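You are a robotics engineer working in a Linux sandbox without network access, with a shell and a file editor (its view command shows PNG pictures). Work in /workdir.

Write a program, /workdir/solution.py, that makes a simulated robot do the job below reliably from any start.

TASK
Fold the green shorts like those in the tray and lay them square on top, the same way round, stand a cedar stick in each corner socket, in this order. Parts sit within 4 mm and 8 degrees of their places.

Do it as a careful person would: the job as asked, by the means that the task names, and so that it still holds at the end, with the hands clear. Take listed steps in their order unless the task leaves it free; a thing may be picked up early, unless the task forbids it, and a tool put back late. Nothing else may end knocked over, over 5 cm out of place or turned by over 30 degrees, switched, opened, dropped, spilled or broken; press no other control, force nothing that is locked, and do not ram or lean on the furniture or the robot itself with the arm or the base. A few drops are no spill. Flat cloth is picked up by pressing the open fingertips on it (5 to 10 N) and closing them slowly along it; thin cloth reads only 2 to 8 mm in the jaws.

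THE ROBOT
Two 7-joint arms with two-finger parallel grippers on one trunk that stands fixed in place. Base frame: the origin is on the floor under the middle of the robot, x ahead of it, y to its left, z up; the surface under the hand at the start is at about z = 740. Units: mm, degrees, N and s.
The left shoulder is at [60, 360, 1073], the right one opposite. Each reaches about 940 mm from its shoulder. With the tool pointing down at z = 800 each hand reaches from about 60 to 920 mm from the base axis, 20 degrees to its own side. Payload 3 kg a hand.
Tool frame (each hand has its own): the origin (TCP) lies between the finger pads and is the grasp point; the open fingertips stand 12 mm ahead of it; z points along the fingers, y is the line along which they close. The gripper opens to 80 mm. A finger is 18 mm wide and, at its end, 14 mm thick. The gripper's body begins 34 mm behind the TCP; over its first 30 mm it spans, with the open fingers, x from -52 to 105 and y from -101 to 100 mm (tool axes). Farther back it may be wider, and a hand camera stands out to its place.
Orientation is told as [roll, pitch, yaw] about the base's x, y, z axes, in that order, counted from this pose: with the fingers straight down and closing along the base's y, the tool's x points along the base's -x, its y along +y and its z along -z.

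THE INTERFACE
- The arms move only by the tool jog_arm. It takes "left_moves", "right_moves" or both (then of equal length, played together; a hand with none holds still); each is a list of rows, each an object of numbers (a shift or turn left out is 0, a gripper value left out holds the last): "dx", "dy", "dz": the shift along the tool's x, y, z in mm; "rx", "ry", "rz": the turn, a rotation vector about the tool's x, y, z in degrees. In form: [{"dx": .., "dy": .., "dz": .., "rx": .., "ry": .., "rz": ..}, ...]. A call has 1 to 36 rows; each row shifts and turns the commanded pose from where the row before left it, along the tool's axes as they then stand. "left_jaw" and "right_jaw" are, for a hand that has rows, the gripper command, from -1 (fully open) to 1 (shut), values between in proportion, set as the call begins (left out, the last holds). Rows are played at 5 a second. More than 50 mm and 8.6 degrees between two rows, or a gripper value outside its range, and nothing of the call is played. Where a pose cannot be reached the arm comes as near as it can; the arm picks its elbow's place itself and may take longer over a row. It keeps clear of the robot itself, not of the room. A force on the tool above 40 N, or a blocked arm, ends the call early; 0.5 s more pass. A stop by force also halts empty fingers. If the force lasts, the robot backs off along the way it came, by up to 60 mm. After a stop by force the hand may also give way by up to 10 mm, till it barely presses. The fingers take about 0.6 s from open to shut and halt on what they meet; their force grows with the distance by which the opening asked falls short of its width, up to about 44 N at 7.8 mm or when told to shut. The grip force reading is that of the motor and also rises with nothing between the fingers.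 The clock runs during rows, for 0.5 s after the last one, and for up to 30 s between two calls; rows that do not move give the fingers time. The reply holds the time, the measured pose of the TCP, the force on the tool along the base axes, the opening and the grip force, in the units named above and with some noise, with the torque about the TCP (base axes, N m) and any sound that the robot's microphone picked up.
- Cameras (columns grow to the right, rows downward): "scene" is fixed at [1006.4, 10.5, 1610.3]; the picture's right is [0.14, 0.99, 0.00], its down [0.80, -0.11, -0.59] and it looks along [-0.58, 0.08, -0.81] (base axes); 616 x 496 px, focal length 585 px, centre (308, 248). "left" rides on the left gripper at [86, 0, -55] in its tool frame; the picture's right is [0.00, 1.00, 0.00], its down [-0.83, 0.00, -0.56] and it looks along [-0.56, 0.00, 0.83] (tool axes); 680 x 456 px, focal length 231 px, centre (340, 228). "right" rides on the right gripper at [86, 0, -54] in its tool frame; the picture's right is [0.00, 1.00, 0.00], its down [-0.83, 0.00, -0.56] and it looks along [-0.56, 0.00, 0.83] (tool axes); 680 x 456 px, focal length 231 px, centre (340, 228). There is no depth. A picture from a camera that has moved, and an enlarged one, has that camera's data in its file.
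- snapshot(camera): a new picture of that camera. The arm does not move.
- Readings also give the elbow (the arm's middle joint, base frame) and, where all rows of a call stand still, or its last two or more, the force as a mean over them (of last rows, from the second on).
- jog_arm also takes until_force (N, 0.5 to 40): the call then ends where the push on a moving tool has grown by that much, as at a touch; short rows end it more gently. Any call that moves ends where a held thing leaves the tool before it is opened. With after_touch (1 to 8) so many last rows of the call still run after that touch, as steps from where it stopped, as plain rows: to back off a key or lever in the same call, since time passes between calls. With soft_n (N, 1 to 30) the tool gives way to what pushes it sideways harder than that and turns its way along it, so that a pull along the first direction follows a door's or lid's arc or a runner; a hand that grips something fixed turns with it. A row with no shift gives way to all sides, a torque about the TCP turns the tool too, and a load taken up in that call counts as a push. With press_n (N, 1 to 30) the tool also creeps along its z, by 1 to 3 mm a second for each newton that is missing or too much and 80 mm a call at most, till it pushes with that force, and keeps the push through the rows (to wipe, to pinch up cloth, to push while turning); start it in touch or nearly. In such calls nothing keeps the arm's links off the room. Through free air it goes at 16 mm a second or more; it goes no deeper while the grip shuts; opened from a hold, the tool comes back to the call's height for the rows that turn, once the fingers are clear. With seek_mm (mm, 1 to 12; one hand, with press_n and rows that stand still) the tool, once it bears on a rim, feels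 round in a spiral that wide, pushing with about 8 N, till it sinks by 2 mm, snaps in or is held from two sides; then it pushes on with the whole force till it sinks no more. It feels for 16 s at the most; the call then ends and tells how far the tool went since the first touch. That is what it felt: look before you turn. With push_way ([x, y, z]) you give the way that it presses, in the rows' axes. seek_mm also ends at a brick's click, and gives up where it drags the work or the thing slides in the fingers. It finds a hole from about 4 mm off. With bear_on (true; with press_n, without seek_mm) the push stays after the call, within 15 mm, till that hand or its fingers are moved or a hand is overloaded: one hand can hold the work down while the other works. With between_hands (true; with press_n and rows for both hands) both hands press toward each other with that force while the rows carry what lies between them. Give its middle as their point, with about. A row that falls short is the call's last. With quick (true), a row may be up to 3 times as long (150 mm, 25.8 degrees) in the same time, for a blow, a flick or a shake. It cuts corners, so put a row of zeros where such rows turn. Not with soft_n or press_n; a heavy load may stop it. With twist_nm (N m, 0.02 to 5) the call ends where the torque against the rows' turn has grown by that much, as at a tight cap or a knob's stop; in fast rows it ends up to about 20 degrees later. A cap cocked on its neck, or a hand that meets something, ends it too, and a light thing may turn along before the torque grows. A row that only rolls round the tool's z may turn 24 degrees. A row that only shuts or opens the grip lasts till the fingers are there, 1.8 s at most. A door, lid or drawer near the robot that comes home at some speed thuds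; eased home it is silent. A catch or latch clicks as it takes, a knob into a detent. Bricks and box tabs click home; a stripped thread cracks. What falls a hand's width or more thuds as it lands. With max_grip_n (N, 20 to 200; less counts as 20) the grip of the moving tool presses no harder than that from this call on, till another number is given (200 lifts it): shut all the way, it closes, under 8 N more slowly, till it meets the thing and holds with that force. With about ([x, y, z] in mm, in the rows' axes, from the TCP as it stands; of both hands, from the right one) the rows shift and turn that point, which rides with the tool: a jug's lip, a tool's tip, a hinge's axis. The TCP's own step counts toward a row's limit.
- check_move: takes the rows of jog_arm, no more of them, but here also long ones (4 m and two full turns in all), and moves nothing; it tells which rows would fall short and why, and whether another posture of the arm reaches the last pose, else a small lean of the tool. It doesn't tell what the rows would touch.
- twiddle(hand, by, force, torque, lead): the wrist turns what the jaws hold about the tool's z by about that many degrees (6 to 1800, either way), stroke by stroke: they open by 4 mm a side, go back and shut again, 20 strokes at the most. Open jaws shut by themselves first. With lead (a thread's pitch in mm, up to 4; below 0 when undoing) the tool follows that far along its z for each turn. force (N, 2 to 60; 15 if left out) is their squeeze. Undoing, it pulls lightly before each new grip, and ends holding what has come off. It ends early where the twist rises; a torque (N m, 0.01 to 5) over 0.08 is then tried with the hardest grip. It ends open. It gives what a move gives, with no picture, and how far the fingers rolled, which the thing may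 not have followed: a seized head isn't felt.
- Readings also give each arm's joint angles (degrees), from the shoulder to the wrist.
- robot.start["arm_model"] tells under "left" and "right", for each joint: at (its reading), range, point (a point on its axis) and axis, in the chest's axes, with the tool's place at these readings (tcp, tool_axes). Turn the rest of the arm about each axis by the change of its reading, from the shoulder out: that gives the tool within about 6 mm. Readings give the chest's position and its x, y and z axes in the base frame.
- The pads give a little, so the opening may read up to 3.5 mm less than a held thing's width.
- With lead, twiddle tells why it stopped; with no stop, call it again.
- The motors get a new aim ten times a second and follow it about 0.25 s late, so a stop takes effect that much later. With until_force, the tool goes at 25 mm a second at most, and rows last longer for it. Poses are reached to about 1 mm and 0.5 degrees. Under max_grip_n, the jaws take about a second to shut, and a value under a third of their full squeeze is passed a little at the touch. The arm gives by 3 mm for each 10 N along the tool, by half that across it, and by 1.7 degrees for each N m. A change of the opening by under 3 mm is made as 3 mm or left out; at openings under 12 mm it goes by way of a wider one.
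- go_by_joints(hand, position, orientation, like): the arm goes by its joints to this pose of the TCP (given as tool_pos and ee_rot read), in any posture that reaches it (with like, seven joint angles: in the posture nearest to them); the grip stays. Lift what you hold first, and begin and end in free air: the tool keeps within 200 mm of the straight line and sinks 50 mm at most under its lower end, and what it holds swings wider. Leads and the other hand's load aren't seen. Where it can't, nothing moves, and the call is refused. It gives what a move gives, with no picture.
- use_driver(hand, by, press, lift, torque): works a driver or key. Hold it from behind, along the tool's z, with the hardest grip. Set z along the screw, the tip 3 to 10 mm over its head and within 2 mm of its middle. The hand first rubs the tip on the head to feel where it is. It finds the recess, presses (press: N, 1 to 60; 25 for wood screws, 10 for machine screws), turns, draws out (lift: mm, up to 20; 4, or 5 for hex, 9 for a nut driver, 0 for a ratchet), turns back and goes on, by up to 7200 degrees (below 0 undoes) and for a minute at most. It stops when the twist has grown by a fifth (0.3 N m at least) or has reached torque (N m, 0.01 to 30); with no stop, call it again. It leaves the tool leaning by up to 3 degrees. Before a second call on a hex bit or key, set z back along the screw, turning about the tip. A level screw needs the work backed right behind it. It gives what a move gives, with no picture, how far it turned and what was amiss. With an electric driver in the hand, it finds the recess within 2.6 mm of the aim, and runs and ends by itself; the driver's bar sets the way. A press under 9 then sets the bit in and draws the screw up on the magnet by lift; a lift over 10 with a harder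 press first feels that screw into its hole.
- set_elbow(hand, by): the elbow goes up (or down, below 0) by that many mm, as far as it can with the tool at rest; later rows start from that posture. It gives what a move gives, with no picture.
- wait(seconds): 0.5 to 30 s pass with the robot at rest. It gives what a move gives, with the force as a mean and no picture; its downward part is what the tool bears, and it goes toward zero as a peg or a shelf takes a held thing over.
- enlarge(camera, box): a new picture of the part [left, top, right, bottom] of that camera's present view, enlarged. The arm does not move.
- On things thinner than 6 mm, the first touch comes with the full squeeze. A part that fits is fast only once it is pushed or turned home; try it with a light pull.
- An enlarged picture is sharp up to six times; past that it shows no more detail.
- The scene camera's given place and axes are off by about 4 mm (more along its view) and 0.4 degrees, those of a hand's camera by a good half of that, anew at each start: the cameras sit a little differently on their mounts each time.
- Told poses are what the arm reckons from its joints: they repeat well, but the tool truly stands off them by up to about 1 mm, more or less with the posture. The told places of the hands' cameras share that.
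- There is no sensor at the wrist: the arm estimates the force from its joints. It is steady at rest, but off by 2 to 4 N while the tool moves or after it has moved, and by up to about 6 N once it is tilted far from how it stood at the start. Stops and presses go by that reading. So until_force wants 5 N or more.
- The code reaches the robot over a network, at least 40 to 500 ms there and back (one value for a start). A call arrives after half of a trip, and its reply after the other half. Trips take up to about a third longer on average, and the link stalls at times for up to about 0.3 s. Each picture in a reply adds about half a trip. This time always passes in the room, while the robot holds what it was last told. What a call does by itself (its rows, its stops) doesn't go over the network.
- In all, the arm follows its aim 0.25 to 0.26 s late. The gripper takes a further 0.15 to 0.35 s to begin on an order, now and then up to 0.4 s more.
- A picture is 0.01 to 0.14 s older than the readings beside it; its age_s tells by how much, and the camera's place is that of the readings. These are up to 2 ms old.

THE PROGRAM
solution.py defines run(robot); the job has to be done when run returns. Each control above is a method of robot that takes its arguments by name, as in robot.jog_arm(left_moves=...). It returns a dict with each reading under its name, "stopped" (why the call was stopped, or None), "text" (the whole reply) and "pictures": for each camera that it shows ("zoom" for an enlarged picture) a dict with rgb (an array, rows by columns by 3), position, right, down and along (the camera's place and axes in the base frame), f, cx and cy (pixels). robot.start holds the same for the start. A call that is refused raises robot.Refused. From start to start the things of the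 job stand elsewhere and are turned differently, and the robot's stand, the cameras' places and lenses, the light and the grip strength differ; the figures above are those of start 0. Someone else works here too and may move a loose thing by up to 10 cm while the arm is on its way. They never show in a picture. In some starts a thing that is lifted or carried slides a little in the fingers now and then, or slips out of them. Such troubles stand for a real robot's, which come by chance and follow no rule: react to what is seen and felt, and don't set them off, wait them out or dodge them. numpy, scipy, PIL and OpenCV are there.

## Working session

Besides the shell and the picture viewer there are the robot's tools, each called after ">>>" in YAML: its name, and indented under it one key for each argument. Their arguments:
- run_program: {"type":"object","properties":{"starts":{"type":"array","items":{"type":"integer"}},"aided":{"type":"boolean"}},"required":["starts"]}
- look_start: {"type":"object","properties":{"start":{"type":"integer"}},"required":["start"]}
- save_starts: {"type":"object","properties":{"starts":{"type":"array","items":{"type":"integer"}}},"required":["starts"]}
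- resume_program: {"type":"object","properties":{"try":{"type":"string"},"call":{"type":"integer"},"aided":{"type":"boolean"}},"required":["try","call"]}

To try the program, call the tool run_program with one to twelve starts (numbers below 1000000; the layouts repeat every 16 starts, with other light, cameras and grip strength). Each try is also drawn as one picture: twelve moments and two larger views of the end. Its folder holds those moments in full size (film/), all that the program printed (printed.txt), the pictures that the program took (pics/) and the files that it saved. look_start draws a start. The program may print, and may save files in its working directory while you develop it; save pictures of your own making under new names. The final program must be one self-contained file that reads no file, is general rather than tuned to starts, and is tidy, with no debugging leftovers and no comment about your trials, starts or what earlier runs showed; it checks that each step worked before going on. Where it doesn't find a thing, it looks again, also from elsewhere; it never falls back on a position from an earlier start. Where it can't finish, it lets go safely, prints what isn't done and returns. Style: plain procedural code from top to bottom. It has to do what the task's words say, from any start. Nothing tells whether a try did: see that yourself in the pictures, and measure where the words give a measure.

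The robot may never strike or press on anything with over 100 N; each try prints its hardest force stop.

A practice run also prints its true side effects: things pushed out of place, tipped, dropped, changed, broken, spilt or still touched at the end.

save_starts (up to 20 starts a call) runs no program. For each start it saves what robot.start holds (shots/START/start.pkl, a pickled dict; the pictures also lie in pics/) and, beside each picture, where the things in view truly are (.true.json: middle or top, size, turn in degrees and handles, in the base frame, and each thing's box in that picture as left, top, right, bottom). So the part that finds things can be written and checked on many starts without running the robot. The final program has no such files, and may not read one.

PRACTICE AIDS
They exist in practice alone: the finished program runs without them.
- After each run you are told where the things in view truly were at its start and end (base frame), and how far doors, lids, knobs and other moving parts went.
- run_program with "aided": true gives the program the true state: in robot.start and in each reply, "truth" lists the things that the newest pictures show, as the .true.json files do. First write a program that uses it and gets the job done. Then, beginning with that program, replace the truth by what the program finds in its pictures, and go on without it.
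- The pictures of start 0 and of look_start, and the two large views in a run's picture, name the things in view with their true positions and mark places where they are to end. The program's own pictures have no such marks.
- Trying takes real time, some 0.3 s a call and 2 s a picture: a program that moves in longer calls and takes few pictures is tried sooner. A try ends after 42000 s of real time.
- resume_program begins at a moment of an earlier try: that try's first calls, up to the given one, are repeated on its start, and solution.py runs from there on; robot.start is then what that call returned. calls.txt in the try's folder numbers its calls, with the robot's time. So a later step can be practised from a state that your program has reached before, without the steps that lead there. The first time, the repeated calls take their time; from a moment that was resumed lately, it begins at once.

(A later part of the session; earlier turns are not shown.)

View /workdir/runs/002_start9/pics/000_scene.png

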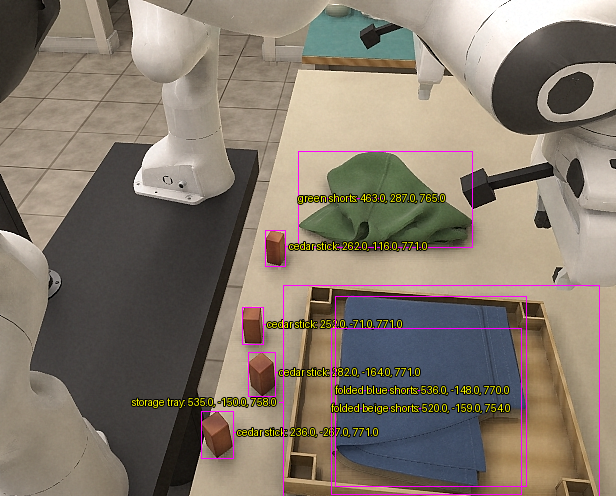

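View /workdir/runs/002_start9/pics/000_right.png

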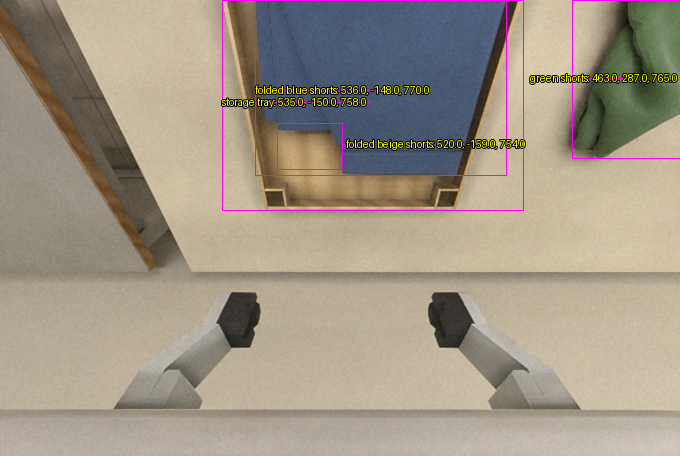

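```bash
cd /workdir; mkdir -p dev; cat > dev/base.py <<'E'
import numpy as np, cv2, pickle
from scipy.spatial.transform import Rotation as Rot
R0 = np.diag([-1.0, 1.0, -1.0])
S = {}
def ori(yaw=0.0, pitch=0.0, roll=0.0):
    return Rot.from_euler('xyz', [roll, pitch, yaw], degrees=True).as_matrix() @ R0
def note(r):
    S['r'] = r
    return r
def pose(h):
    r = S['r']
    e = r[h + '_ee_rot']
    return np.array(r[h + '_tool_pos'], float), ori(e[2], e[1], e[0])
def rows_for(p, R, pts):
    rows = []
    for q, Q in pts:
        d = R.T @ (q - p); w = Rot.from_matrix(R.T @ Q).as_rotvec(degrees=True)
        rows.append(dict(dx=float(d[0]), dy=float(d[1]), dz=float(d[2]), rx=float(w[0]), ry=float(w[1]), rz=float(w[2])))
        p, R = q, Q
    return rows
def move(robot, step=40.0, turn=8.0, hold=0, kw=None, **tg):
    # tg: hand -> list of (pos, R); legs of both hands are played together
    kw = dict(kw or {})
    cur = {h: pose(h) for h in tg}
    start = dict(cur)
    pts = {h: [] for h in tg}
    for i in range(len(next(iter(tg.values())))):
        n = 1
        for h in tg:
            q, Q = tg[h][i]
            n = max(n, np.linalg.norm(np.array(q) - cur[h][0]) / step, Rot.from_matrix(cur[h][1].T @ Q).magnitude() * 57.2958 / turn)
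        n = int(np.ceil(n))
        for h in tg:
            q, Q = tg[h][i]; q = np.array(q, float); p, R = cur[h]
            w = Rot.from_matrix(R.T @ Q).as_rotvec()
            pts[h] += [(p + (q - p) * k / n, R @ Rot.from_rotvec(w * k / n).as_matrix()) for k in range(1, n + 1)]
            cur[h] = (q, Q)
    rows = {h: rows_for(*start[h], pts[h] + [pts[h][-1]] * hold) for h in tg}
    N = len(next(iter(rows.values())))
    for a in range(0, N, 36):
        r = note(robot.jog_arm(**{h + '_moves': rows[h][a:a + 36] for h in tg}, **kw))
        if r['stopped']:
            print('STOPPED', r['stopped'])
            break
    return r
def keep(name, r):
    pickle.dump(dict(r), open(name + '.pkl', 'wb'))
E
cat > dev/e1.py <<'E'
def run(robot):
    note(robot.start)
    tr = {t['name']: t for t in robot.start['truth']}
    g = np.array(tr['green shorts']['centre']); t = np.array(tr['storage tray']['centre'])
    R = ori(0, 34)
    off = R @ np.array([86, 0, -55.])
    r = move(robot, left=[(np.array([g[0], g[1], 1130]) - off, R)], right=[(np.array([t[0], t[1], 1130]) - off, R)])
    print(r['text']); print(r.keys(), r['pictures'].keys())
    for h in ('left', 'right'):
        r = robot.snapshot(camera=h); keep('top_' + h, r); print(r['text'])
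        r = robot.enlarge(camera=h, box=[170, 80, 510, 376]); keep('zoom_' + h, r); print(r['text'])
        print({k: v for k, v in r['pictures']['zoom'].items() if k != 'rgb'}, r['pictures']['zoom']['rgb'].shape)
    r = robot.enlarge(camera='right', box=[240, 130, 440, 330]); keep('zoom2_right', r)
    r = robot.enlarge(camera='left', box=[220, 110, 460, 350]); keep('zoom2_left', r)
E
cat dev/base.py dev/e1.py > solution.py
```

```text
(no output)
```

>>> run_program:
  starts: [9]
  aided: true

```text
start 9: the program ran to its end; ended at 4 s after 7 calls; force stops 0; side effects: none; picture: runs/003_start9/film.png
truly, at the start (base frame, mm): green shorts middle [463.0, 287.0, 765.0], its own corners (two of the hem, then the upper outer ends) [[503.0, 216.0, 741.0], [488.0, 356.0, 741.0], [463.0, 325.0, 773.0], [481.0, 288.0, 750.0]], the middle of its top edge [485.0, 395.0, 751.0], 25% lying open; cedar stick middle [282.0, -164.0, 771.0], turned -129.0 degrees; cedar stick middle [252.0, -71.0, 771.0], turned -87.0 degrees; cedar stick middle [262.0, 116.0, 771.0], turned -14.0 degrees; cedar stick middle [236.0, -267.0, 771.0], turned 46.0 degrees; folded blue shorts middle [536.0, -148.0, 770.0], turned -89.0 degrees; folded beige shorts middle [520.0, -159.0, 754.0], turned -91.0 degrees; storage tray middle [535.0, -150.0, 758.0], turned -90.0 degrees
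truly, at the end (base frame, mm): green shorts middle [463.0, 287.0, 765.0], its own corners (two of the hem, then the upper outer ends) [[503.0, 216.0, 741.0], [488.0, 356.0, 741.0], [463.0, 325.0, 773.0], [481.0, 288.0, 750.0]], the middle of its top edge [485.0, 395.0, 751.0], 25% lying open; cedar stick middle [282.0, -164.0, 771.0], turned -129.0 degrees; cedar stick middle [252.0, -71.0, 771.0], turned -87.0 degrees; cedar stick middle [262.0, 116.0, 771.0], turned -14.0 degrees; cedar stick middle [236.0, -267.0, 771.0], turned 46.0 degrees; folded blue shorts middle [536.0, -148.0, 770.0], turned -89.0 degrees; folded beige shorts middle [520.0, -159.0, 754.0], turned -91.0 degrees; storage tray middle [535.0, -150.0, 758.0], turned -90.0 degrees
clock: 1.8
left_tool_pos: [504.0, 287.7, 1036.5]
left_ee_rot: [-0.1, 33.8, 0.2]
left_contact_force: [-0.5, -1.5, -1.7]
left_torque: [0.28, 0.09, -0.15]
left_grip_width: 80.0
left_finger_force: 0.1
left_joint angles: [3.1, 6.3, 4.3, 113.8, 3.9, 93.5, 6.8]
left_elbow: [176.0, 347.8, 1378.0]
right_tool_pos: [575.6, -149.8, 1036.1]
right_ee_rot: [0.0, 34.2, -0.1]
right_contact_force: [0.2, 1.6, -0.2]
right_torque: [-0.06, -0.03, 0.12]
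right_grip_width: 80.0
right_finger_force: 0.1
right_joint angles: [12.5, 24.4, 6.9, 88.5, 8.1, 99.6, 18.7]
right_elbow: [258.1, -306.1, 1327.0]
left joints allow a turn about the tool's z of: [210.0, -110.0]
right joints allow a turn about the tool's z of: [100.0, -270.0]
chest position: [0.4, -0.0, 1073.1]
chest axes: [[1.0, 0.0, -0.0003], [0.0, 1.0, -0.0001], [0.0003, 0.0001, 1.0]]
dict_keys(['stopped', 'text', 'clock', 'left_tool_pos', 'left_ee_rot', 'left_contact_force', 'left_torque', 'left_grip_width', 'left_finger_force', 'left_joint angles', 'left_elbow', 'right_tool_pos', 'right_ee_rot', 'right_contact_force', 'right_torque', 'right_grip_width', 'right_finger_force', 'right_joint angles', 'right_elbow', "left joints allow a turn about the tool's z of", "right joints allow a turn about the tool's z of", 'chest position', 'chest axes', 'truth', 'pictures']) dict_keys([])
taken
1.54 times; it has an f, cx and cy of its own
{'position': array([ 463.5,  288. , 1129.1]), 'right': array([-3.6e-03,  1.0e+00,  4.0e-04]), 'down': array([1.    , 0.0036, 0.0069]), 'along': array([ 6.9e-03,  4.0e-04, -1.0e+00]), 'f': 355.4, 'cx': 340.0, 'cy': 228.0, 'age_s': 0.024} (456, 680, 3)
taken
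1.54 times; it has an f, cx and cy of its own
{'position': array([ 535.1, -150.7, 1129.9]), 'right': array([1.6e-03, 1.0e+00, 5.0e-04]), 'down': array([ 1.    , -0.0016,  0.0021]), 'along': array([ 2.1e-03,  5.0e-04, -1.0e+00]), 'f': 355.4, 'cx': 340.0, 'cy': 228.0, 'age_s': 0.026} (456, 680, 3)
```

```bash
cd /workdir; ls -R runs/003_start9; cat runs/003_start9/calls.txt
```

```text
runs/003_start9:
calls.txt
film
film.png
pics
printed.txt
solution.py
top_left.pkl
top_right.pkl
zoom2_left.pkl
zoom2_right.pkl
zoom_left.pkl
zoom_right.pkl

runs/003_start9/film:
00_0s.png
01_0s.png
02_0s.png
03_0s.png
04_0s.png
05_0s.png
06_4s.png
07_4s.png
08_4s.png
09_4s.png
10_4s.png
11_4s.png

runs/003_start9/pics:
000_left.json
000_left.png
000_right.json
000_right.png
000_scene.json
000_scene.png
002_left.json
002_left.png
003_zoom.json
003_zoom.png
004_right.json
004_right.png
005_zoom.json
005_zoom.png
006_zoom.json
006_zoom.png
007_zoom.json
007_zoom.png
1 1.8 s jog_arm
2 2.1 s snapshot
3 2.5 s enlarge
4 2.9 s snapshot
5 3.3 s enlarge
6 3.7 s enlarge
7 4.1 s enlarge
```

View /workdir/runs/003_start9/pics/004_right.png

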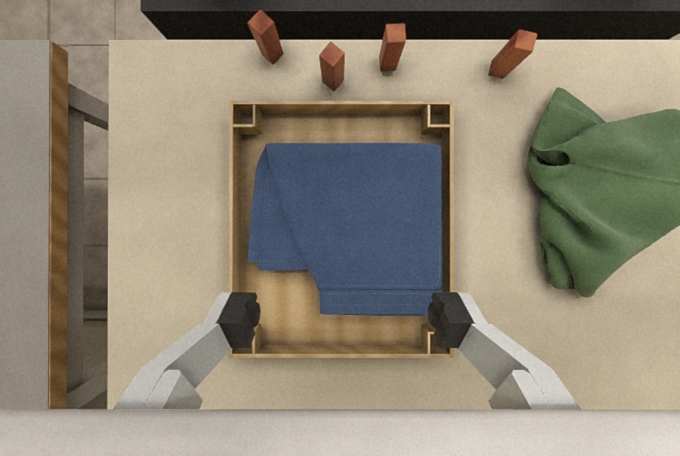

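View /workdir/runs/003_start9/pics/006_zoom.png

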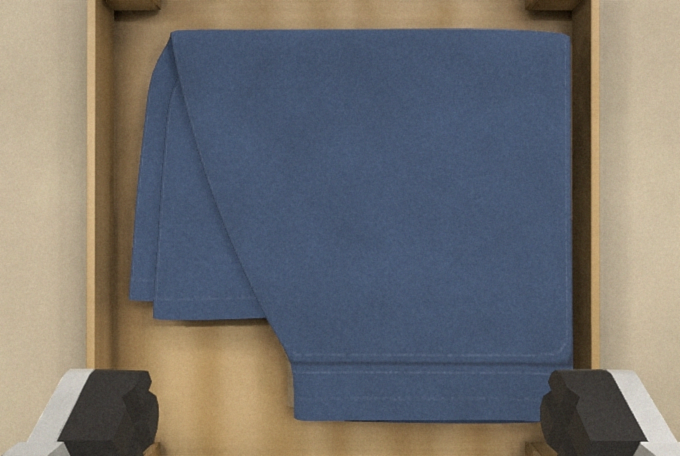

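View /workdir/runs/003_start9/pics/007_zoom.png

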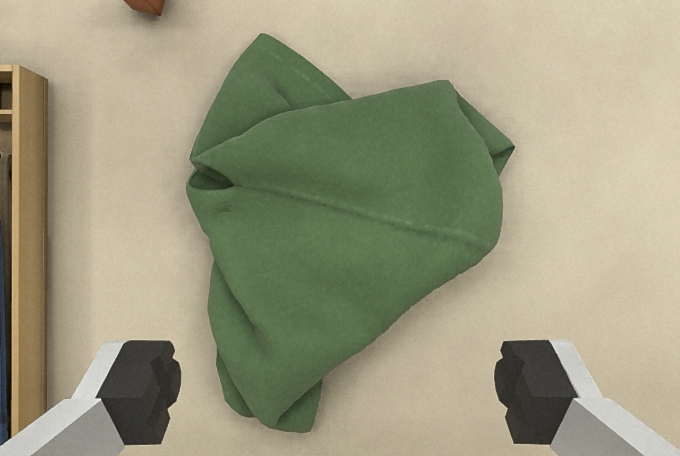

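View /workdir/runs/003_start9/film.png

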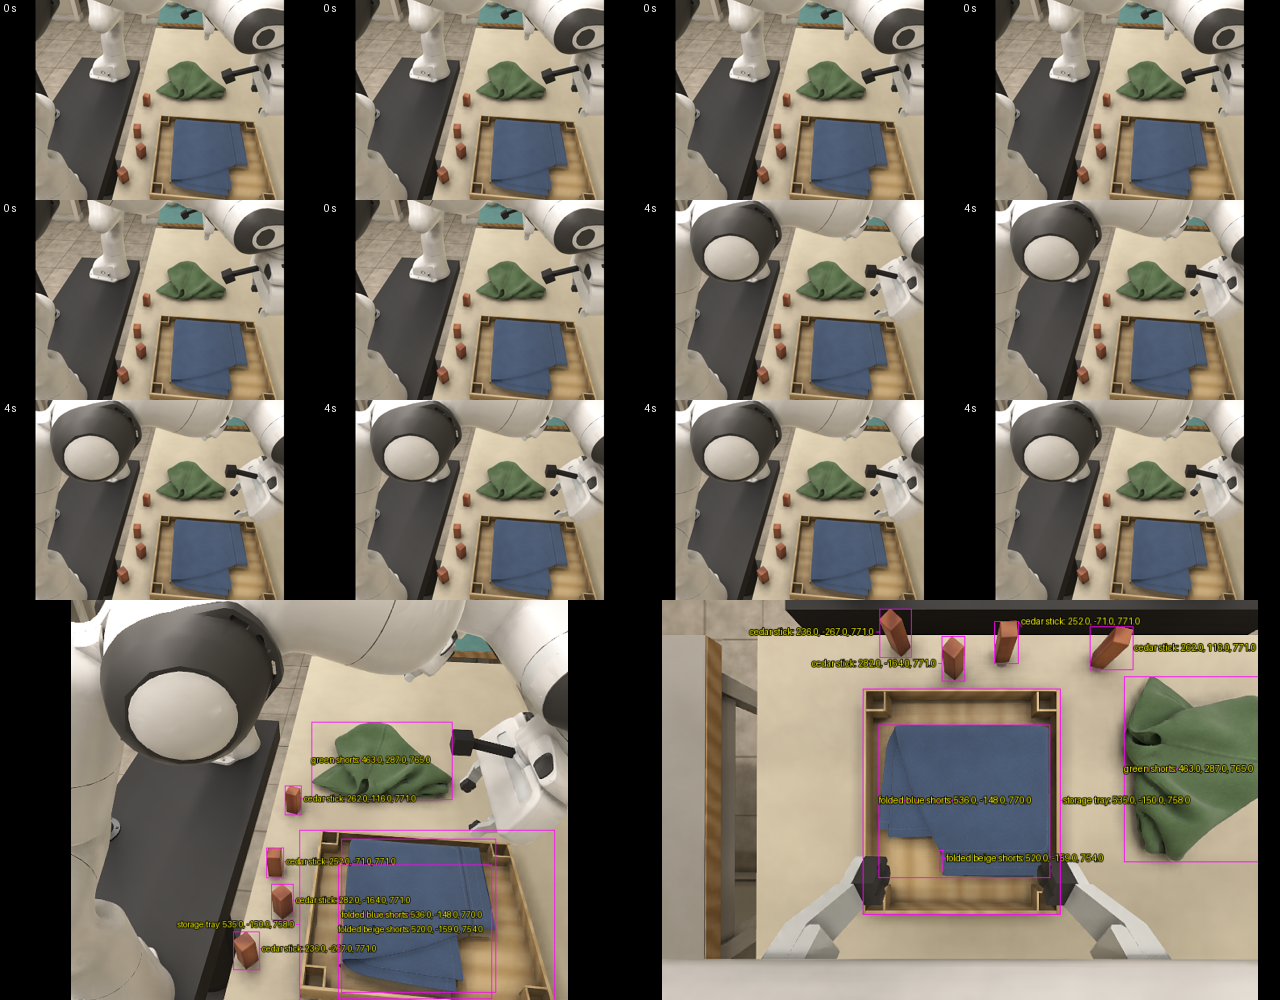

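```bash
cd /workdir; cat >> dev/base.py <<'E'
def look_R(along, down=(0, 0, -1)):
    # tool orientation for which the hand camera looks along `along`, picture down toward `down`
    a = np.array(along, float); a /= np.linalg.norm(a)
    d = np.array(down, float); d -= a * (a @ d); d /= np.linalg.norm(d)
    C = np.column_stack([np.cross(d, a), d, a])
    Ct = np.array([[0, 1, 0], [-0.8269, 0, -0.5624], [-0.5624, 0, 0.8269]]).T
    return Rot.from_matrix(C @ Ct.T).as_matrix()
CAM = np.array([85.5, 0, -54.5])
def cam_pose(p, along, down):
    R = look_R(along, down)
    return np.array(p, float) - R @ CAM, R
def show(r, h, tag=''):
    print(tag, 't', r['clock'], h, r[h + '_tool_pos'], r[h + '_ee_rot'], 'F', r[h + '_contact_force'], 'w', r[h + '_grip_width'], 'gf', r[h + '_finger_force'], r['stopped'])
def truth(r):
    for t in r.get('truth') or []:
        if 'own_corners' in t:
            print('   TRUE', t['centre'], 'own', t['own_corners'], 'neck', t['neck'], 'top', t['top_z'], 'open', t['lies_open'], {k: v for k, v in t.items() if k not in ('name', 'centre', 'own_corners', 'neck', 'top_z', 'lies_open', 'corners', 'box')})
def snap(robot, c):
    r = robot.snapshot(camera=c); truth(r); return r
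def still(robot, h, n, **kw):
    return note(robot.jog_arm(**{h + '_moves': [dict(dz=0.0)] * n}, **kw))
E
cat > dev/e2.py <<'E'
def run(robot):
    note(robot.start)
    tr = {t['name']: t for t in robot.start['truth']}
    g = np.array(tr['green shorts']['centre']); n = np.array(tr['green shorts']['neck'])
    p = g + (n - g) * 0.8
    R = ori(0)
    r = move(robot, left=[([p[0], p[1], 850], R)], right=[cam_pose([600, -150, 1150], [-0.1, 1, -0.7], [0, 0, -1])]); show(r, 'left'); show(r, 'right')
    snap(robot, 'right')
    r = move(robot, left=[([p[0], p[1], 745], R)], step=5, kw=dict(until_force=6)); show(r, 'left'); print(r['text'])
    snap(robot, 'left'); snap(robot, 'right')
    r = still(robot, 'left', 8, left_jaw=1, press_n=7); show(r, 'left'); print(r['text'])
    snap(robot, 'left')
    r = move(robot, left=[([p[0], p[1], 950], R)], step=30); show(r, 'left')
    snap(robot, 'right')
    r = move(robot, left=[([p[0], p[1], 1300], R)], right=[cam_pose([600, -150, 1150], [-0.1, 1, -0.3], [0, 0, -1])], step=30, hold=3); show(r, 'left')
    snap(robot, 'right'); snap(robot, 'left'); snap(robot, 'scene')
    for yaw in (60, 120):
        r = move(robot, left=[([p[0], p[1], 1300], ori(-yaw))], hold=3); show(r, 'left')
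        snap(robot, 'right')
E
cat dev/base.py dev/e2.py > solution.py
cat > dev/mont.py <<'E'
import sys,glob,cv2,numpy as np,os
# usage: mont.py out cols width files...
out,cols,w=sys.argv[1],int(sys.argv[2]),int(sys.argv[3])
ims=[]
for f in sys.argv[4:]:
    im=cv2.imread(f); h=int(w*456/680)
    s=min(w/im.shape[1],h/im.shape[0]); im=cv2.resize(im,None,fx=s,fy=s,interpolation=cv2.INTER_AREA)
    c=np.zeros((h,w,3),np.uint8); c[:im.shape[0],:im.shape[1]]=im[:h,:w]
    tag=f.split('/')[1].split('_')[-1].replace('start','s')+' ' if f.startswith('runs/') else ''
    cv2.putText(c,tag+os.path.basename(f)[:-4],(3,14),0,0.45,(0,255,255),1); ims.append(c)
while len(ims)%cols: ims.append(np.zeros_like(ims[0]))
cv2.imwrite(out,np.vstack([np.hstack(ims[i:i+cols]) for i in range(0,len(ims),cols)]))
E
```

```text
(no output)
```

>>> run_program:
  starts: [9]
  aided: true

```text
start 9: the program ran to its end; ended at 29 s after 17 calls; force stops 0; side effects: wk shorts is still touched; picture: runs/004_start9/film.png
truly, at the start (base frame, mm): green shorts middle [463.0, 287.0, 765.0], its own corners (two of the hem, then the upper outer ends) [[503.0, 216.0, 741.0], [488.0, 356.0, 741.0], [463.0, 325.0, 773.0], [481.0, 288.0, 750.0]], the middle of its top edge [485.0, 395.0, 751.0], 25% lying open; cedar stick middle [282.0, -164.0, 771.0], turned -129.0 degrees; cedar stick middle [252.0, -71.0, 771.0], turned -87.0 degrees; cedar stick middle [262.0, 116.0, 771.0], turned -14.0 degrees; cedar stick middle [236.0, -267.0, 771.0], turned 46.0 degrees; folded blue shorts middle [536.0, -148.0, 770.0], turned -89.0 degrees; folded beige shorts middle [520.0, -159.0, 754.0], turned -91.0 degrees; storage tray middle [535.0, -150.0, 758.0], turned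 -90.0 degrees
truly, at the end (base frame, mm): green shorts middle [489.0, 379.0, 1115.0], its own corners (two of the hem, then the upper outer ends) [[454.0, 353.0, 858.0], [544.0, 379.0, 882.0], [498.0, 364.0, 1171.0], [533.0, 362.0, 1169.0]], the middle of its top edge [478.0, 363.0, 1279.0], 13% lying open; cedar stick middle [282.0, -164.0, 771.0], turned -129.0 degrees; cedar stick middle [252.0, -71.0, 771.0], turned -87.0 degrees; cedar stick middle [262.0, 116.0, 771.0], turned -14.0 degrees; cedar stick middle [236.0, -267.0, 771.0], turned 46.0 degrees; folded blue shorts middle [536.0, -148.0, 770.0], turned -89.0 degrees; folded beige shorts middle [520.0, -159.0, 754.0], turned -91.0 degrees; storage tray middle [535.0, -150.0, 758.0], turned -90.0 degrees
.5] w 9.3 gf 41.1 None
clock: 13.7
left_tool_pos: [482.2, 374.2, 767.2]
left_ee_rot: [-0.2, 0.0, 0.0]
left_contact_force: [0.0, -1.0, 7.5]
left_mean force: [-0.06, -0.89, 7.95]
left_torque: [0.28, 0.11, -0.06]
left_grip_width: 9.3
left_finger_force: 41.1
left_joint angles: [-2.1, 20.8, 0.2, 149.6, 0.6, 9.7, -2.5]
left_elbow: [249.1, 366.9, 1339.2]
right_tool_pos: [594.2, -97.6, 1064.0]
right_ee_rot: [-5.4, 89.3, -89.6]
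right_contact_force: [-1.4, 2.9, -0.6]
right_mean force: [-1.34, 3.08, -0.71]
right_torque: [-0.31, 0.25, -0.32]
right_grip_width: 80.0
right_finger_force: 0.0
right_joint angles: [-1.6, 17.4, 8.2, 119.1, 88.2, 87.4, 43.8]
right_elbow: [231.9, -352.9, 1349.9]
left joints allow a turn about the tool's z of: [260.0, -170.0]
chest position: [-0.0, -0.2, 1073.1]
chest axes: [[1.0, 0.0, 0.0001], [0.0, 1.0, 0.0001], [-0.0001, -0.0001, 1.0]]
   TRUE [465.0, 300.0, 760.0] own [[503.0, 217.0, 741.0], [485.0, 375.0, 741.0], [460.0, 342.0, 753.0], [484.0, 304.0, 746.0]] neck [491.0, 379.0, 748.0] top 810.0 open 0.25 {}
 t 16.2 left [479.0, 372.9, 946.6] [-0.1, 0.3, -0.1] F [1.3, -1.0, -2.3] w 8.7 gf 39.0 None
   TRUE [467.0, 326.0, 817.0] own [[505.0, 219.0, 741.0], [486.0, 377.0, 741.0], [462.0, 356.0, 825.0], [458.0, 389.0, 812.0]] neck [489.0, 376.0, 927.0] top 981.0 open 0.23 {}
 t 20.5 left [478.6, 371.2, 1301.0] [0.4, -0.4, 0.3] F [-1.2, -1.7, -3.5] w 8.7 gf 38.2 None
   TRUE [468.0, 375.0, 1118.0] own [[512.0, 357.0, 859.0], [438.0, 429.0, 889.0], [478.0, 395.0, 1175.0], [458.0, 419.0, 1171.0]] neck [488.0, 374.0, 1281.0] top 1335.0 open 0.13 {}
   TRUE [470.0, 373.0, 1117.0] own [[514.0, 355.0, 860.0], [441.0, 423.0, 888.0], [478.0, 393.0, 1175.0], [459.0, 417.0, 1170.0]] neck [488.0, 374.0, 1281.0] top 1335.0 open 0.13 {}
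   TRUE [468.0, 374.0, 1118.0] own [[512.0, 354.0, 860.0], [437.0, 427.0, 888.0], [478.0, 394.0, 1175.0], [458.0, 419.0, 1170.0]] neck [488.0, 374.0, 1281.0] top 1335.0 open 0.13 {}
 t 24.7 left [480.9, 373.5, 1300.9] [-0.1, -0.2, -59.9] F [1.8, 0.6, -3.7] w 8.4 gf 38.0 None
   TRUE [479.0, 383.0, 1117.0] own [[494.0, 338.0, 859.0], [505.0, 436.0, 886.0], [500.0, 385.0, 1173.0], [513.0, 414.0, 1170.0]] neck [488.0, 366.0, 1281.0] top 1335.0 open 0.13 {}
 t 28.1 left [481.2, 373.4, 1300.3] [-0.3, 0.1, -120.1] F [1.9, -0.7, -2.2] w 8.4 gf 38.1 None
   TRUE [488.0, 379.0, 1115.0] own [[457.0, 347.0, 858.0], [544.0, 385.0, 882.0], [499.0, 365.0, 1171.0], [533.0, 363.0, 1169.0]] neck [478.0, 363.0, 1279.0] top 1334.0 open 0.13 {}
```

```bash
cd /workdir; grep -E "^ t " runs/004_start9/printed.txt | head -5; python3 dev/mont.py tmp/m.png 3 560 $(ls runs/004_start9/pics/*.png | grep -v /000_)
```

```text
 t 3.8 left [481.1, 374.3, 849.6] [0.0, 0.0, -0.1] F [0.5, -1.7, -0.3] w 80.0 gf 0.1 None
 t 3.8 right [594.3, -97.2, 1064.2] [-6.6, 89.3, -90.8] F [-2.1, 3.0, -0.1] w 80.0 gf 0.0 None
 t 8.8 left [481.7, 374.3, 767.2] [-0.3, 0.0, 0.0] F [-0.4, -1.2, 2.9] w 80.0 gf 0.0 stopped in row 19 (left hand): the force on the tool changed by as much as was asked; the commanded pose now lies on the row's line, as far along as the tool got
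 t 13.7 left [482.2, 374.2, 767.2] [-0.2, 0.0, 0.0] F [0.0, -1.0, 7.5] w 9.3 gf 41.1 None
 t 16.2 left [479.0, 372.9, 946.6] [-0.1, 0.3, -0.1] F [1.3, -1.0, -2.3] w 8.7 gf 39.0 None
```

View /workdir/tmp/m.png

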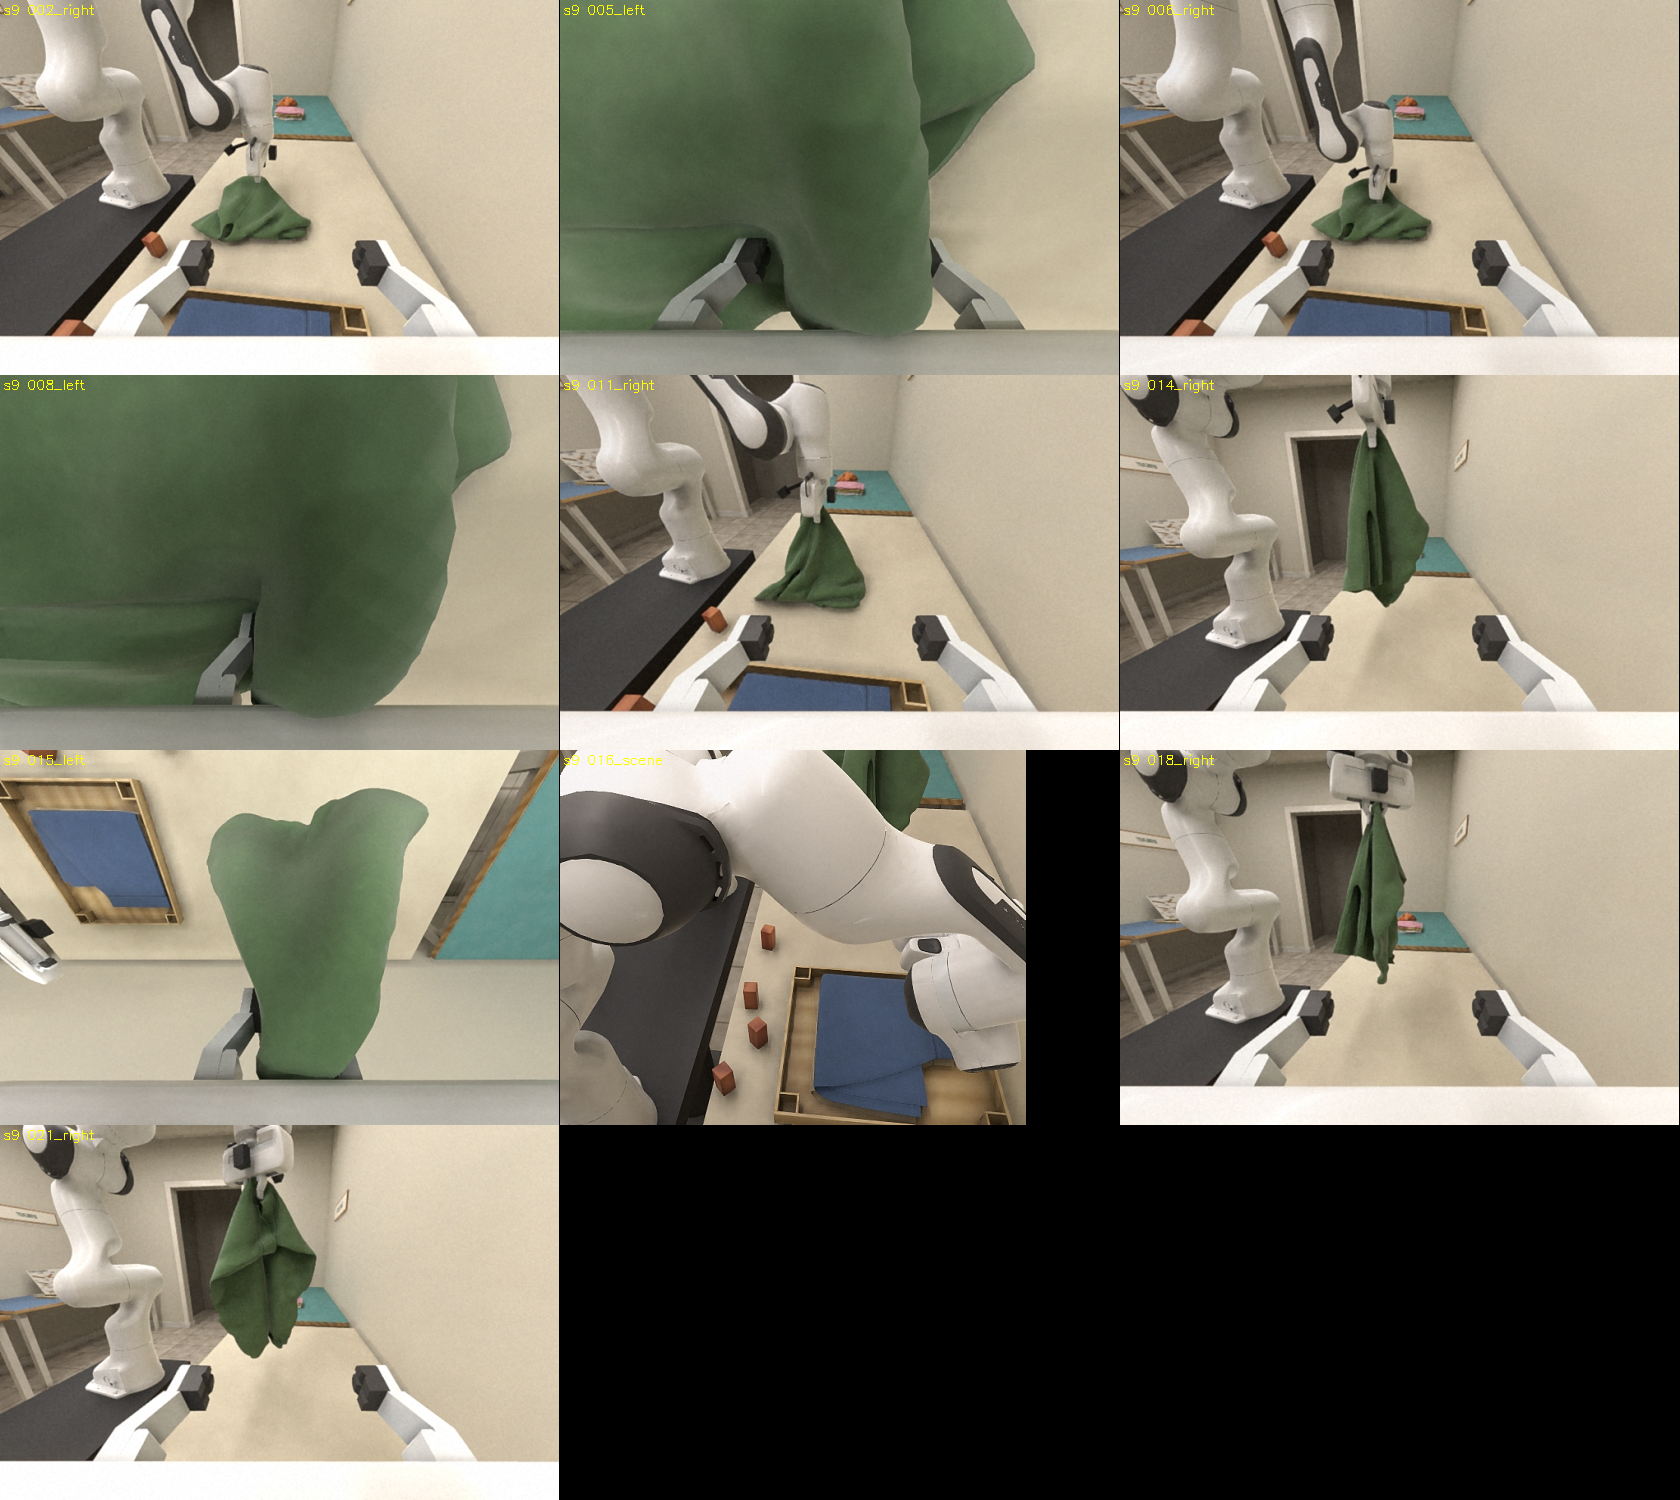

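```bash
cd /workdir; cat >> dev/base.py <<'E'
def axes(z, xhint):
    z = np.array(z, float); z /= np.linalg.norm(z)
    x = np.array(xhint, float); x -= z * (x @ z); x /= np.linalg.norm(x)
    return np.column_stack([x, np.cross(z, x), z])
def green(r):
    return [t for t in r['truth'] if 'own_corners' in t][0]
def which(robot):
    c = tuple(int(v) for v in green(robot.start)['centre'][:2])
    T = [(628,281),(729,333),(731,193),(689,146),(672,314),(621,341),(744,178),(683,333),(745,306),(463,287),(623,313),(556,377),(681,309),(679,252),(569,223),(537,290)]
    return int(np.argmin([np.hypot(c[0]-a, c[1]-b) for a, b in T]))
def jaw(w):
    return float(np.clip(1 - w / 40.0, -1, 1))
def top_view(robot, h, x, y, z=1150):
    move(robot, step=50, turn=8.5, **{h: [cam_pose([x, y, z], [0, 0, -1], [1, 0, 0])]})
    return snap(robot, h)
E
cat > dev/e3.py <<'E'
def pinch(robot, h, p, R, w=80, zs=800):
    r = move(robot, step=48, kw={h + '_jaw': jaw(w)}, **{h: [([p[0], p[1], 860], R), ([p[0], p[1], zs], R)]})
    r = move(robot, step=5, kw=dict(until_force=6), **{h: [([p[0], p[1], 745], R)]}); show(r, h, 'touch')
    r = still(robot, h, 2, press_n=7, **{h + '_jaw': 1}); show(r, h, 'shut')
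def run(robot):
    note(robot.start); s = which(robot); print('start', s)
    t = green(robot.start)
    g = np.array(t['centre']); n = np.array(t['neck']); u = (n - g) * [1, 1, 0]; u /= np.linalg.norm(u)
    yaw = np.degrees(np.arctan2(u[1], u[0])) - 90
    RH = axes([0, 1, 0], [0, 0, 1]); LH = axes([0, -1, 0], [0, 0, 1])
    p = g + u * 90
    pinch(robot, 'left', p, ori(yaw), zs=780)
    r = move(robot, left=[([p[0], p[1], 1250], ori(yaw))], step=48); show(r, 'left')
    if s == 9:
        r = move(robot, left=[([500, 150, 1350], ori(0))], right=[([500, -200, 1000], RH)], hold=3); show(r, 'left'); show(r, 'right')
        t = green(snap(robot, 'right'))
        c = min(t['own_corners'], key=lambda q: q[2]); c = np.array(c) + [0, 5, 15]
        r = move(robot, right=[(c - [0, 100, 0], RH), (c, RH)]); snap(robot, 'right')
        r = still(robot, 'right', 1, right_jaw=1); show(r, 'right', 'shut'); snap(robot, 'right')
        r = move(robot, left=[([500, 250, 1350], ori(0)), ([500, 200, 1350], ori(0))], right=[([500, -100, 1250], RH), ([500, 0, 1530], RH)]); show(r, 'right')
        r = still(robot, 'left', 1, left_jaw=-1)
        r = move(robot, left=[([500, 400, 1200], LH)], hold=2); show(r, 'left')
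        t = green(snap(robot, 'left'))
        c = min(t['own_corners'], key=lambda q: q[2]); c = np.array(c) + [0, -5, 15]
        r = move(robot, left=[(c + [0, 120, 0], LH)]); snap(robot, 'left')
        r = move(robot, left=[(c, LH)])
        r = still(robot, 'left', 1, left_jaw=1); show(r, 'left', 'shut'); snap(robot, 'left')
        r = move(robot, left=[([500, 250, 1100], LH), ([500, 300, 1350], LH)], right=[([500, -150, 1450], RH), ([500, -290, 1350], RH)], hold=2); show(r, 'left'); show(r, 'right')
        snap(robot, 'left'); snap(robot, 'right'); snap(robot, 'scene')
        r = move(robot, left=[([500, 100, 1500], LH)], right=[([500, -200, 1300], RH)]); show(r, 'left')
        r = still(robot, 'right', 1, right_jaw=-1)
        r = move(robot, right=[([500, -300, 1300], RH)], hold=3); snap(robot, 'right')
        r = move(robot, right=[cam_pose([250, -200, 1250], [250, 300, -50], [0, 0, -1])], hold=1); snap(robot, 'right')
    if s in (15, 10):
        # seam face looks toward -u at the hand's yaw; turn it so it faces -x (15) or +x (10), then drag toward -x
        y2 = -90 if s == 15 else 90
        r = move(robot, left=[([800, 330, 1220], ori(y2))], hold=2); show(r, 'left')
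        r = move(robot, left=[([720, 330, 1090], ori(y2)), ([560, 330, 880], ori(y2)), ([400, 330, 775], ori(y2))], step=30); show(r, 'left')
        r = still(robot, 'left', 1, left_jaw=-1)
        r = move(robot, left=[([400, 330, 900], ori(y2))])
        top_view(robot, 'left', 600, 330)
        robot.enlarge(camera='left', box=[170, 80, 510, 376])
E
cat dev/base.py dev/e3.py > solution.py
```

```text
(no output)
```

>>> run_program:
  starts: [9,15,10]
  aided: true

```text
start 9: the program ran to its end; ended at 54 s after 29 calls; force stops 0; side effects: wk shorts is still touched; picture: runs/005_start9/film.png
truly, at the start (base frame, mm): green shorts middle [463.0, 287.0, 765.0], its own corners (two of the hem, then the upper outer ends) [[503.0, 216.0, 741.0], [488.0, 356.0, 741.0], [463.0, 325.0, 773.0], [481.0, 288.0, 750.0]], the middle of its top edge [485.0, 395.0, 751.0], 25% lying open; cedar stick middle [282.0, -164.0, 771.0], turned -129.0 degrees; cedar stick middle [252.0, -71.0, 771.0], turned -87.0 degrees; cedar stick middle [262.0, 116.0, 771.0], turned -14.0 degrees; cedar stick middle [236.0, -267.0, 771.0], turned 46.0 degrees; folded blue shorts middle [536.0, -148.0, 770.0], turned -89.0 degrees; folded beige shorts middle [520.0, -159.0, 754.0], turned -91.0 degrees; storage tray middle [535.0, -150.0, 758.0], turned -90.0 degrees
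truly, at the end (base frame, mm): green shorts middle [493.0, 57.0, 1165.0], its own corners (two of the hem, then the upper outer ends) [[559.0, -27.0, 860.0], [526.0, 89.0, 1473.0], [400.0, 121.0, 1141.0], [434.0, 58.0, 923.0]], the middle of its top edge [528.0, 125.0, 1047.0], 13% lying open; cedar stick middle [282.0, -164.0, 771.0], turned -129.0 degrees; cedar stick middle [252.0, -71.0, 771.0], turned -87.0 degrees; cedar stick middle [262.0, 116.0, 771.0], turned -14.0 degrees; cedar stick middle [236.0, -267.0, 771.0], turned 46.0 degrees
top 1381.0 open 0.12 {}
   TRUE [496.0, 142.0, 1160.0] own [[555.0, 158.0, 907.0], [426.0, 159.0, 926.0], [460.0, 197.0, 1197.0], [494.0, 206.0, 1217.0]] neck [500.0, 153.0, 1334.0] top 1381.0 open 0.12 {}
shut t 20.1 right [548.3, 168.8, 922.5] [-134.4, 90.0, 135.7] F [-2.3, 4.2, 1.9] w 2.6 gf 42.4 None
   TRUE [497.0, 145.0, 1160.0] own [[558.0, 160.0, 912.0], [428.0, 165.0, 925.0], [459.0, 199.0, 1198.0], [495.0, 208.0, 1218.0]] neck [500.0, 153.0, 1334.0] top 1381.0 open 0.12 {}
 t 25.1 right [500.0, -1.4, 1529.9] [-118.7, 90.0, 151.3] F [-1.0, 3.2, -1.3] w 2.6 gf 42.3 None
 t 31.3 left [499.6, 399.7, 1199.2] [-78.8, 89.8, 11.5] F [3.5, 0.5, -0.5] w 80.0 gf 0.0 None
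   TRUE [504.0, 43.0, 1171.0] own [[509.0, -10.0, 1519.0], [557.0, 45.0, 895.0], [468.0, 114.0, 911.0], [562.0, -50.0, 1130.0]] neck [572.0, 81.0, 1050.0] top 1554.0 open 0.11 {}
   TRUE [512.0, 33.0, 1171.0] own [[509.0, -10.0, 1519.0], [566.0, 22.0, 895.0], [487.0, 93.0, 907.0], [584.0, -49.0, 1133.0]] neck [588.0, 82.0, 1052.0] top 1554.0 open 0.11 {}
shut t 37.9 left [556.9, 40.6, 909.3] [21.7, 90.0, 111.6] F [3.0, 2.9, -0.4] w 2.3 gf 42.0 None
   TRUE [506.0, 23.0, 1170.0] own [[509.0, -10.0, 1519.0], [559.0, -7.0, 891.0], [473.0, 69.0, 905.0], [582.0, -60.0, 1134.0]] neck [584.0, 66.0, 1051.0] top 1554.0 open 0.1 {}
 t 42.5 left [499.2, 297.4, 1350.6] [21.0, 89.6, 111.2] F [3.9, 0.3, -0.3] w 2.3 gf 42.3 None
 t 42.5 right [499.6, -289.8, 1349.7] [175.0, 90.0, 84.9] F [-3.0, 5.2, 0.3] w 2.6 gf 41.7 None
   TRUE [499.0, 58.0, 1237.0] own [[510.0, -299.0, 1339.0], [522.0, 267.0, 1322.0], [459.0, 277.0, 1075.0], [577.0, 102.0, 1216.0]] neck [474.0, 180.0, 1229.0] top 1372.0 open 0.24 {}
   TRUE [499.0, 58.0, 1237.0] own [[510.0, -299.0, 1339.0], [522.0, 267.0, 1322.0], [453.0, 275.0, 1074.0], [576.0, 101.0, 1216.0]] neck [473.0, 180.0, 1228.0] top 1372.0 open 0.24 {}
   TRUE [499.0, 57.0, 1237.0] own [[510.0, -299.0, 1339.0], [522.0, 267.0, 1322.0], [454.0, 275.0, 1075.0], [576.0, 101.0, 1216.0]] neck [473.0, 179.0, 1229.0] top 1372.0 open 0.24 {}
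 t 46.0 left [499.4, 100.8, 1500.9] [-58.8, 89.7, 31.3] F [2.1, 1.4, -0.3] w 2.3 gf 42.2 None
   TRUE [504.0, 89.0, 1164.0] own [[583.0, 50.0, 856.0], [526.0, 92.0, 1474.0], [417.0, 115.0, 1138.0], [459.0, 113.0, 922.0]] neck [540.0, 173.0, 1055.0] top 1522.0 open 0.1 {}
   TRUE [491.0, 63.0, 1164.0] own [[549.0, -8.0, 857.0], [526.0, 89.0, 1473.0], [400.0, 91.0, 1140.0], [437.0, 66.0, 922.0]] neck [521.0, 140.0, 1048.0] top 1522.0 open 0.12 {}

start 15: the program ran to its end; ended at 28 s after 11 calls; force stops 0; side effects: none; picture: runs/005_start15/film.png
truly, at the start (base frame, mm): green shorts middle [537.0, 290.0, 765.0], its own corners (two of the hem, then the upper outer ends) [[555.0, 211.0, 741.0], [580.0, 350.0, 741.0], [548.0, 327.0, 773.0], [555.0, 287.0, 750.0]], the middle of its top edge [588.0, 388.0, 751.0], 25% lying open; cedar stick middle [353.0, 115.0, 771.0], turned -119.0 degrees; cedar stick middle [356.0, 29.0, 771.0], turned 131.0 degrees; cedar stick middle [338.0, -95.0, 771.0], turned 128.0 degrees; cedar stick middle [396.0, -305.0, 771.0], turned 8.0 degrees; folded blue shorts middle [636.0, -148.0, 770.0], turned -89.0 degrees; folded beige shorts middle [620.0, -159.0, 754.0], turned -91.0 degrees; storage tray middle [635.0, -150.0, 758.0], turned -90.0 degrees
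truly, at the end (base frame, mm): green shorts middle [501.0, 334.0, 759.0], its own corners (two of the hem, then the upper outer ends) [[753.0, 259.0, 741.0], [454.0, 335.0, 793.0], [446.0, 358.0, 748.0], [482.0, 319.0, 781.0]], the middle of its top edge [402.0, 326.0, 776.0], 33% lying open; cedar stick middle [353.0, 115.0, 771.0], turned -119.0 degrees; cedar stick middle [356.0, 29.0, 771.0], turned 131.0 degrees; cedar stick middle [338.0, -95.0, 771.0], turned 128.0 degrees; cedar stick middle [396.0, -305.0, 771.0], turned 8.0 degrees; folded blue shorts middle [636.0, -148.0, 770.0], turned -89.0 degrees; folded beige shorts middle [620.0, -159.0, 754.0], turned -91.0 degrees; storage tray middle [635.0, -150.0, 758.0], turned -90.0 degrees
start 15
STOPPED stopped in row 6 (left hand): the force on the tool changed by as much as was asked; the commanded pose now lies on the row's line, as far along as the tool got
touch t 4.0 left [579.5, 369.5, 766.4] [-0.4, -0.3, -27.5] F [0.8, -1.1, 3.8] w 80.0 gf 0.1 stopped in row 6 (left hand): the force on the tool changed by as much as was asked; the commanded pose now lies on the row's line, as far along as the tool got
shut t 7.8 left [578.8, 369.5, 766.5] [-0.3, -0.2, -27.8] F [-0.6, 1.2, 9.3] w 9.9 gf 32.1 None
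 t 10.9 left [578.5, 366.2, 1246.9] [0.4, 0.2, -27.2] F [0.2, 0.2, -3.4] w 8.6 gf 26.6 None
 t 13.9 left [772.8, 334.5, 1221.9] [0.0, 0.0, -82.3] F [-1.2, -1.0, -1.9] w 8.6 gf 26.7 None
 t 19.2 left [399.4, 331.3, 777.2] [0.2, 0.0, -90.3] F [4.2, -0.3, 6.4] w 9.0 gf 28.4 None
   TRUE [501.0, 334.0, 759.0] own [[753.0, 259.0, 741.0], [454.0, 335.0, 793.0], [446.0, 358.0, 748.0], [482.0, 319.0, 781.0]] neck [402.0, 326.0, 776.0] top 803.0 open 0.33 {}

start 10: the program ran to its end; ended at 26 s after 11 calls; force stops 0; side effects: none; picture: runs/005_start10/film.png
truly, at the start (base frame, mm): green shorts middle [623.0, 313.0, 765.0], its own corners (two of the hem, then the upper outer ends) [[670.0, 246.0, 741.0], [641.0, 384.0, 741.0], [619.0, 351.0, 773.0], [641.0, 316.0, 750.0]], the middle of its top edge [634.0, 423.0, 751.0], 25% lying open; cedar stick middle [354.0, -73.0, 771.0], turned 155.0 degrees; cedar stick middle [398.0, -181.0, 771.0], turned 17.0 degrees; cedar stick middle [371.0, -325.0, 771.0], turned 37.0 degrees; cedar stick middle [383.0, -127.0, 771.0], turned -107.0 degrees; folded blue shorts middle [636.0, -198.0, 770.0], turned -89.0 degrees; folded beige shorts middle [620.0, -209.0, 754.0], turned -91.0 degrees; storage tray middle [635.0, -200.0, 758.0], turned -90.0 degrees
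truly, at the end (base frame, mm): green shorts middle [516.0, 335.0, 760.0], its own corners (two of the hem, then the upper outer ends) [[743.0, 405.0, 741.0], [484.0, 334.0, 741.0], [463.0, 296.0, 759.0], [489.0, 348.0, 756.0]], the middle of its top edge [384.0, 335.0, 752.0], 36% lying open; cedar stick middle [354.0, -73.0, 771.0], turned 155.0 degrees; cedar stick middle [398.0, -181.0, 771.0], turned 17.0 degrees; cedar stick middle [371.0, -325.0, 771.0], turned 37.0 degrees; cedar stick middle [383.0, -127.0, 771.0], turned -107.0 degrees; folded blue shorts middle [636.0, -198.0, 770.0], turned -89.0 degrees; folded beige shorts middle [620.0, -209.0, 754.0], turned -91.0 degrees; storage tray middle [635.0, -200.0, 758.0], turned -90.0 degrees
start 10
STOPPED stopped in row 5 (left hand): the force on the tool changed by as much as was asked; the commanded pose now lies on the row's line, as far along as the tool got
touch t 4.1 left [632.5, 402.7, 766.4] [-0.2, -0.2, -5.7] F [0.1, 1.0, 3.7] w 80.0 gf 0.0 stopped in row 5 (left hand): the force on the tool changed by as much as was asked; the commanded pose now lies on the row's line, as far along as the tool got
shut t 8.2 left [632.5, 402.2, 766.7] [-0.3, -0.2, -5.9] F [-0.8, -2.3, 7.3] w 9.2 gf 20.8 None
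 t 11.0 left [633.2, 400.3, 1246.0] [0.3, 0.4, -5.8] F [0.4, -0.5, -2.9] w 8.4 gf 19.4 None
 t 13.9 left [772.2, 342.7, 1224.0] [-0.1, -0.1, 74.2] F [-0.1, 0.6, -2.0] w 8.2 gf 19.1 None
 t 19.1 left [398.7, 328.1, 777.2] [-0.1, 0.0, 90.0] F [1.6, -0.1, 2.1] w 8.2 gf 19.4 None
   TRUE [516.0, 335.0, 760.0] own [[743.0, 405.0, 741.0], [484.0, 334.0, 741.0], [463.0, 296.0, 759.0], [489.0, 348.0, 756.0]] neck [384.0, 335.0, 752.0] top 814.0 open 0.36 {}
```

```bash
cd /workdir; ls -ld --time-style=full-iso runs/*; for d in runs/00[5-7]*; do ls -l --time-style=full-iso $d/pics | awk '{print $7,$9}' | sed -n '2p;$p'; done
```

```text
drwxr-xr-x 3 agent agent 4096 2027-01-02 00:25:48.748379477 +0000 runs/002_start9
drwxr-xr-x 4 agent agent 4096 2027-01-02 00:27:06.411308173 +0000 runs/003_start9
drwxr-xr-x 4 agent agent 4096 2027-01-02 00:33:31.751324426 +0000 runs/004_start9
drwxr-xr-x 4 agent agent 4096 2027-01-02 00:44:50.447353052 +0000 runs/005_start10
drwxr-xr-x 4 agent agent 4096 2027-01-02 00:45:53.759355722 +0000 runs/005_start15
drwxr-xr-x 4 agent agent 4096 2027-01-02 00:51:17.431369374 +0000 runs/005_start9
00:00:00.000000000 000_left.json
00:00:00.000000000 015_zoom.png
00:00:00.000000000 000_left.json
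00:00:00.000000000 015_zoom.png
00:00:00.000000000 000_left.json
00:00:00.000000000 037_right.png
```

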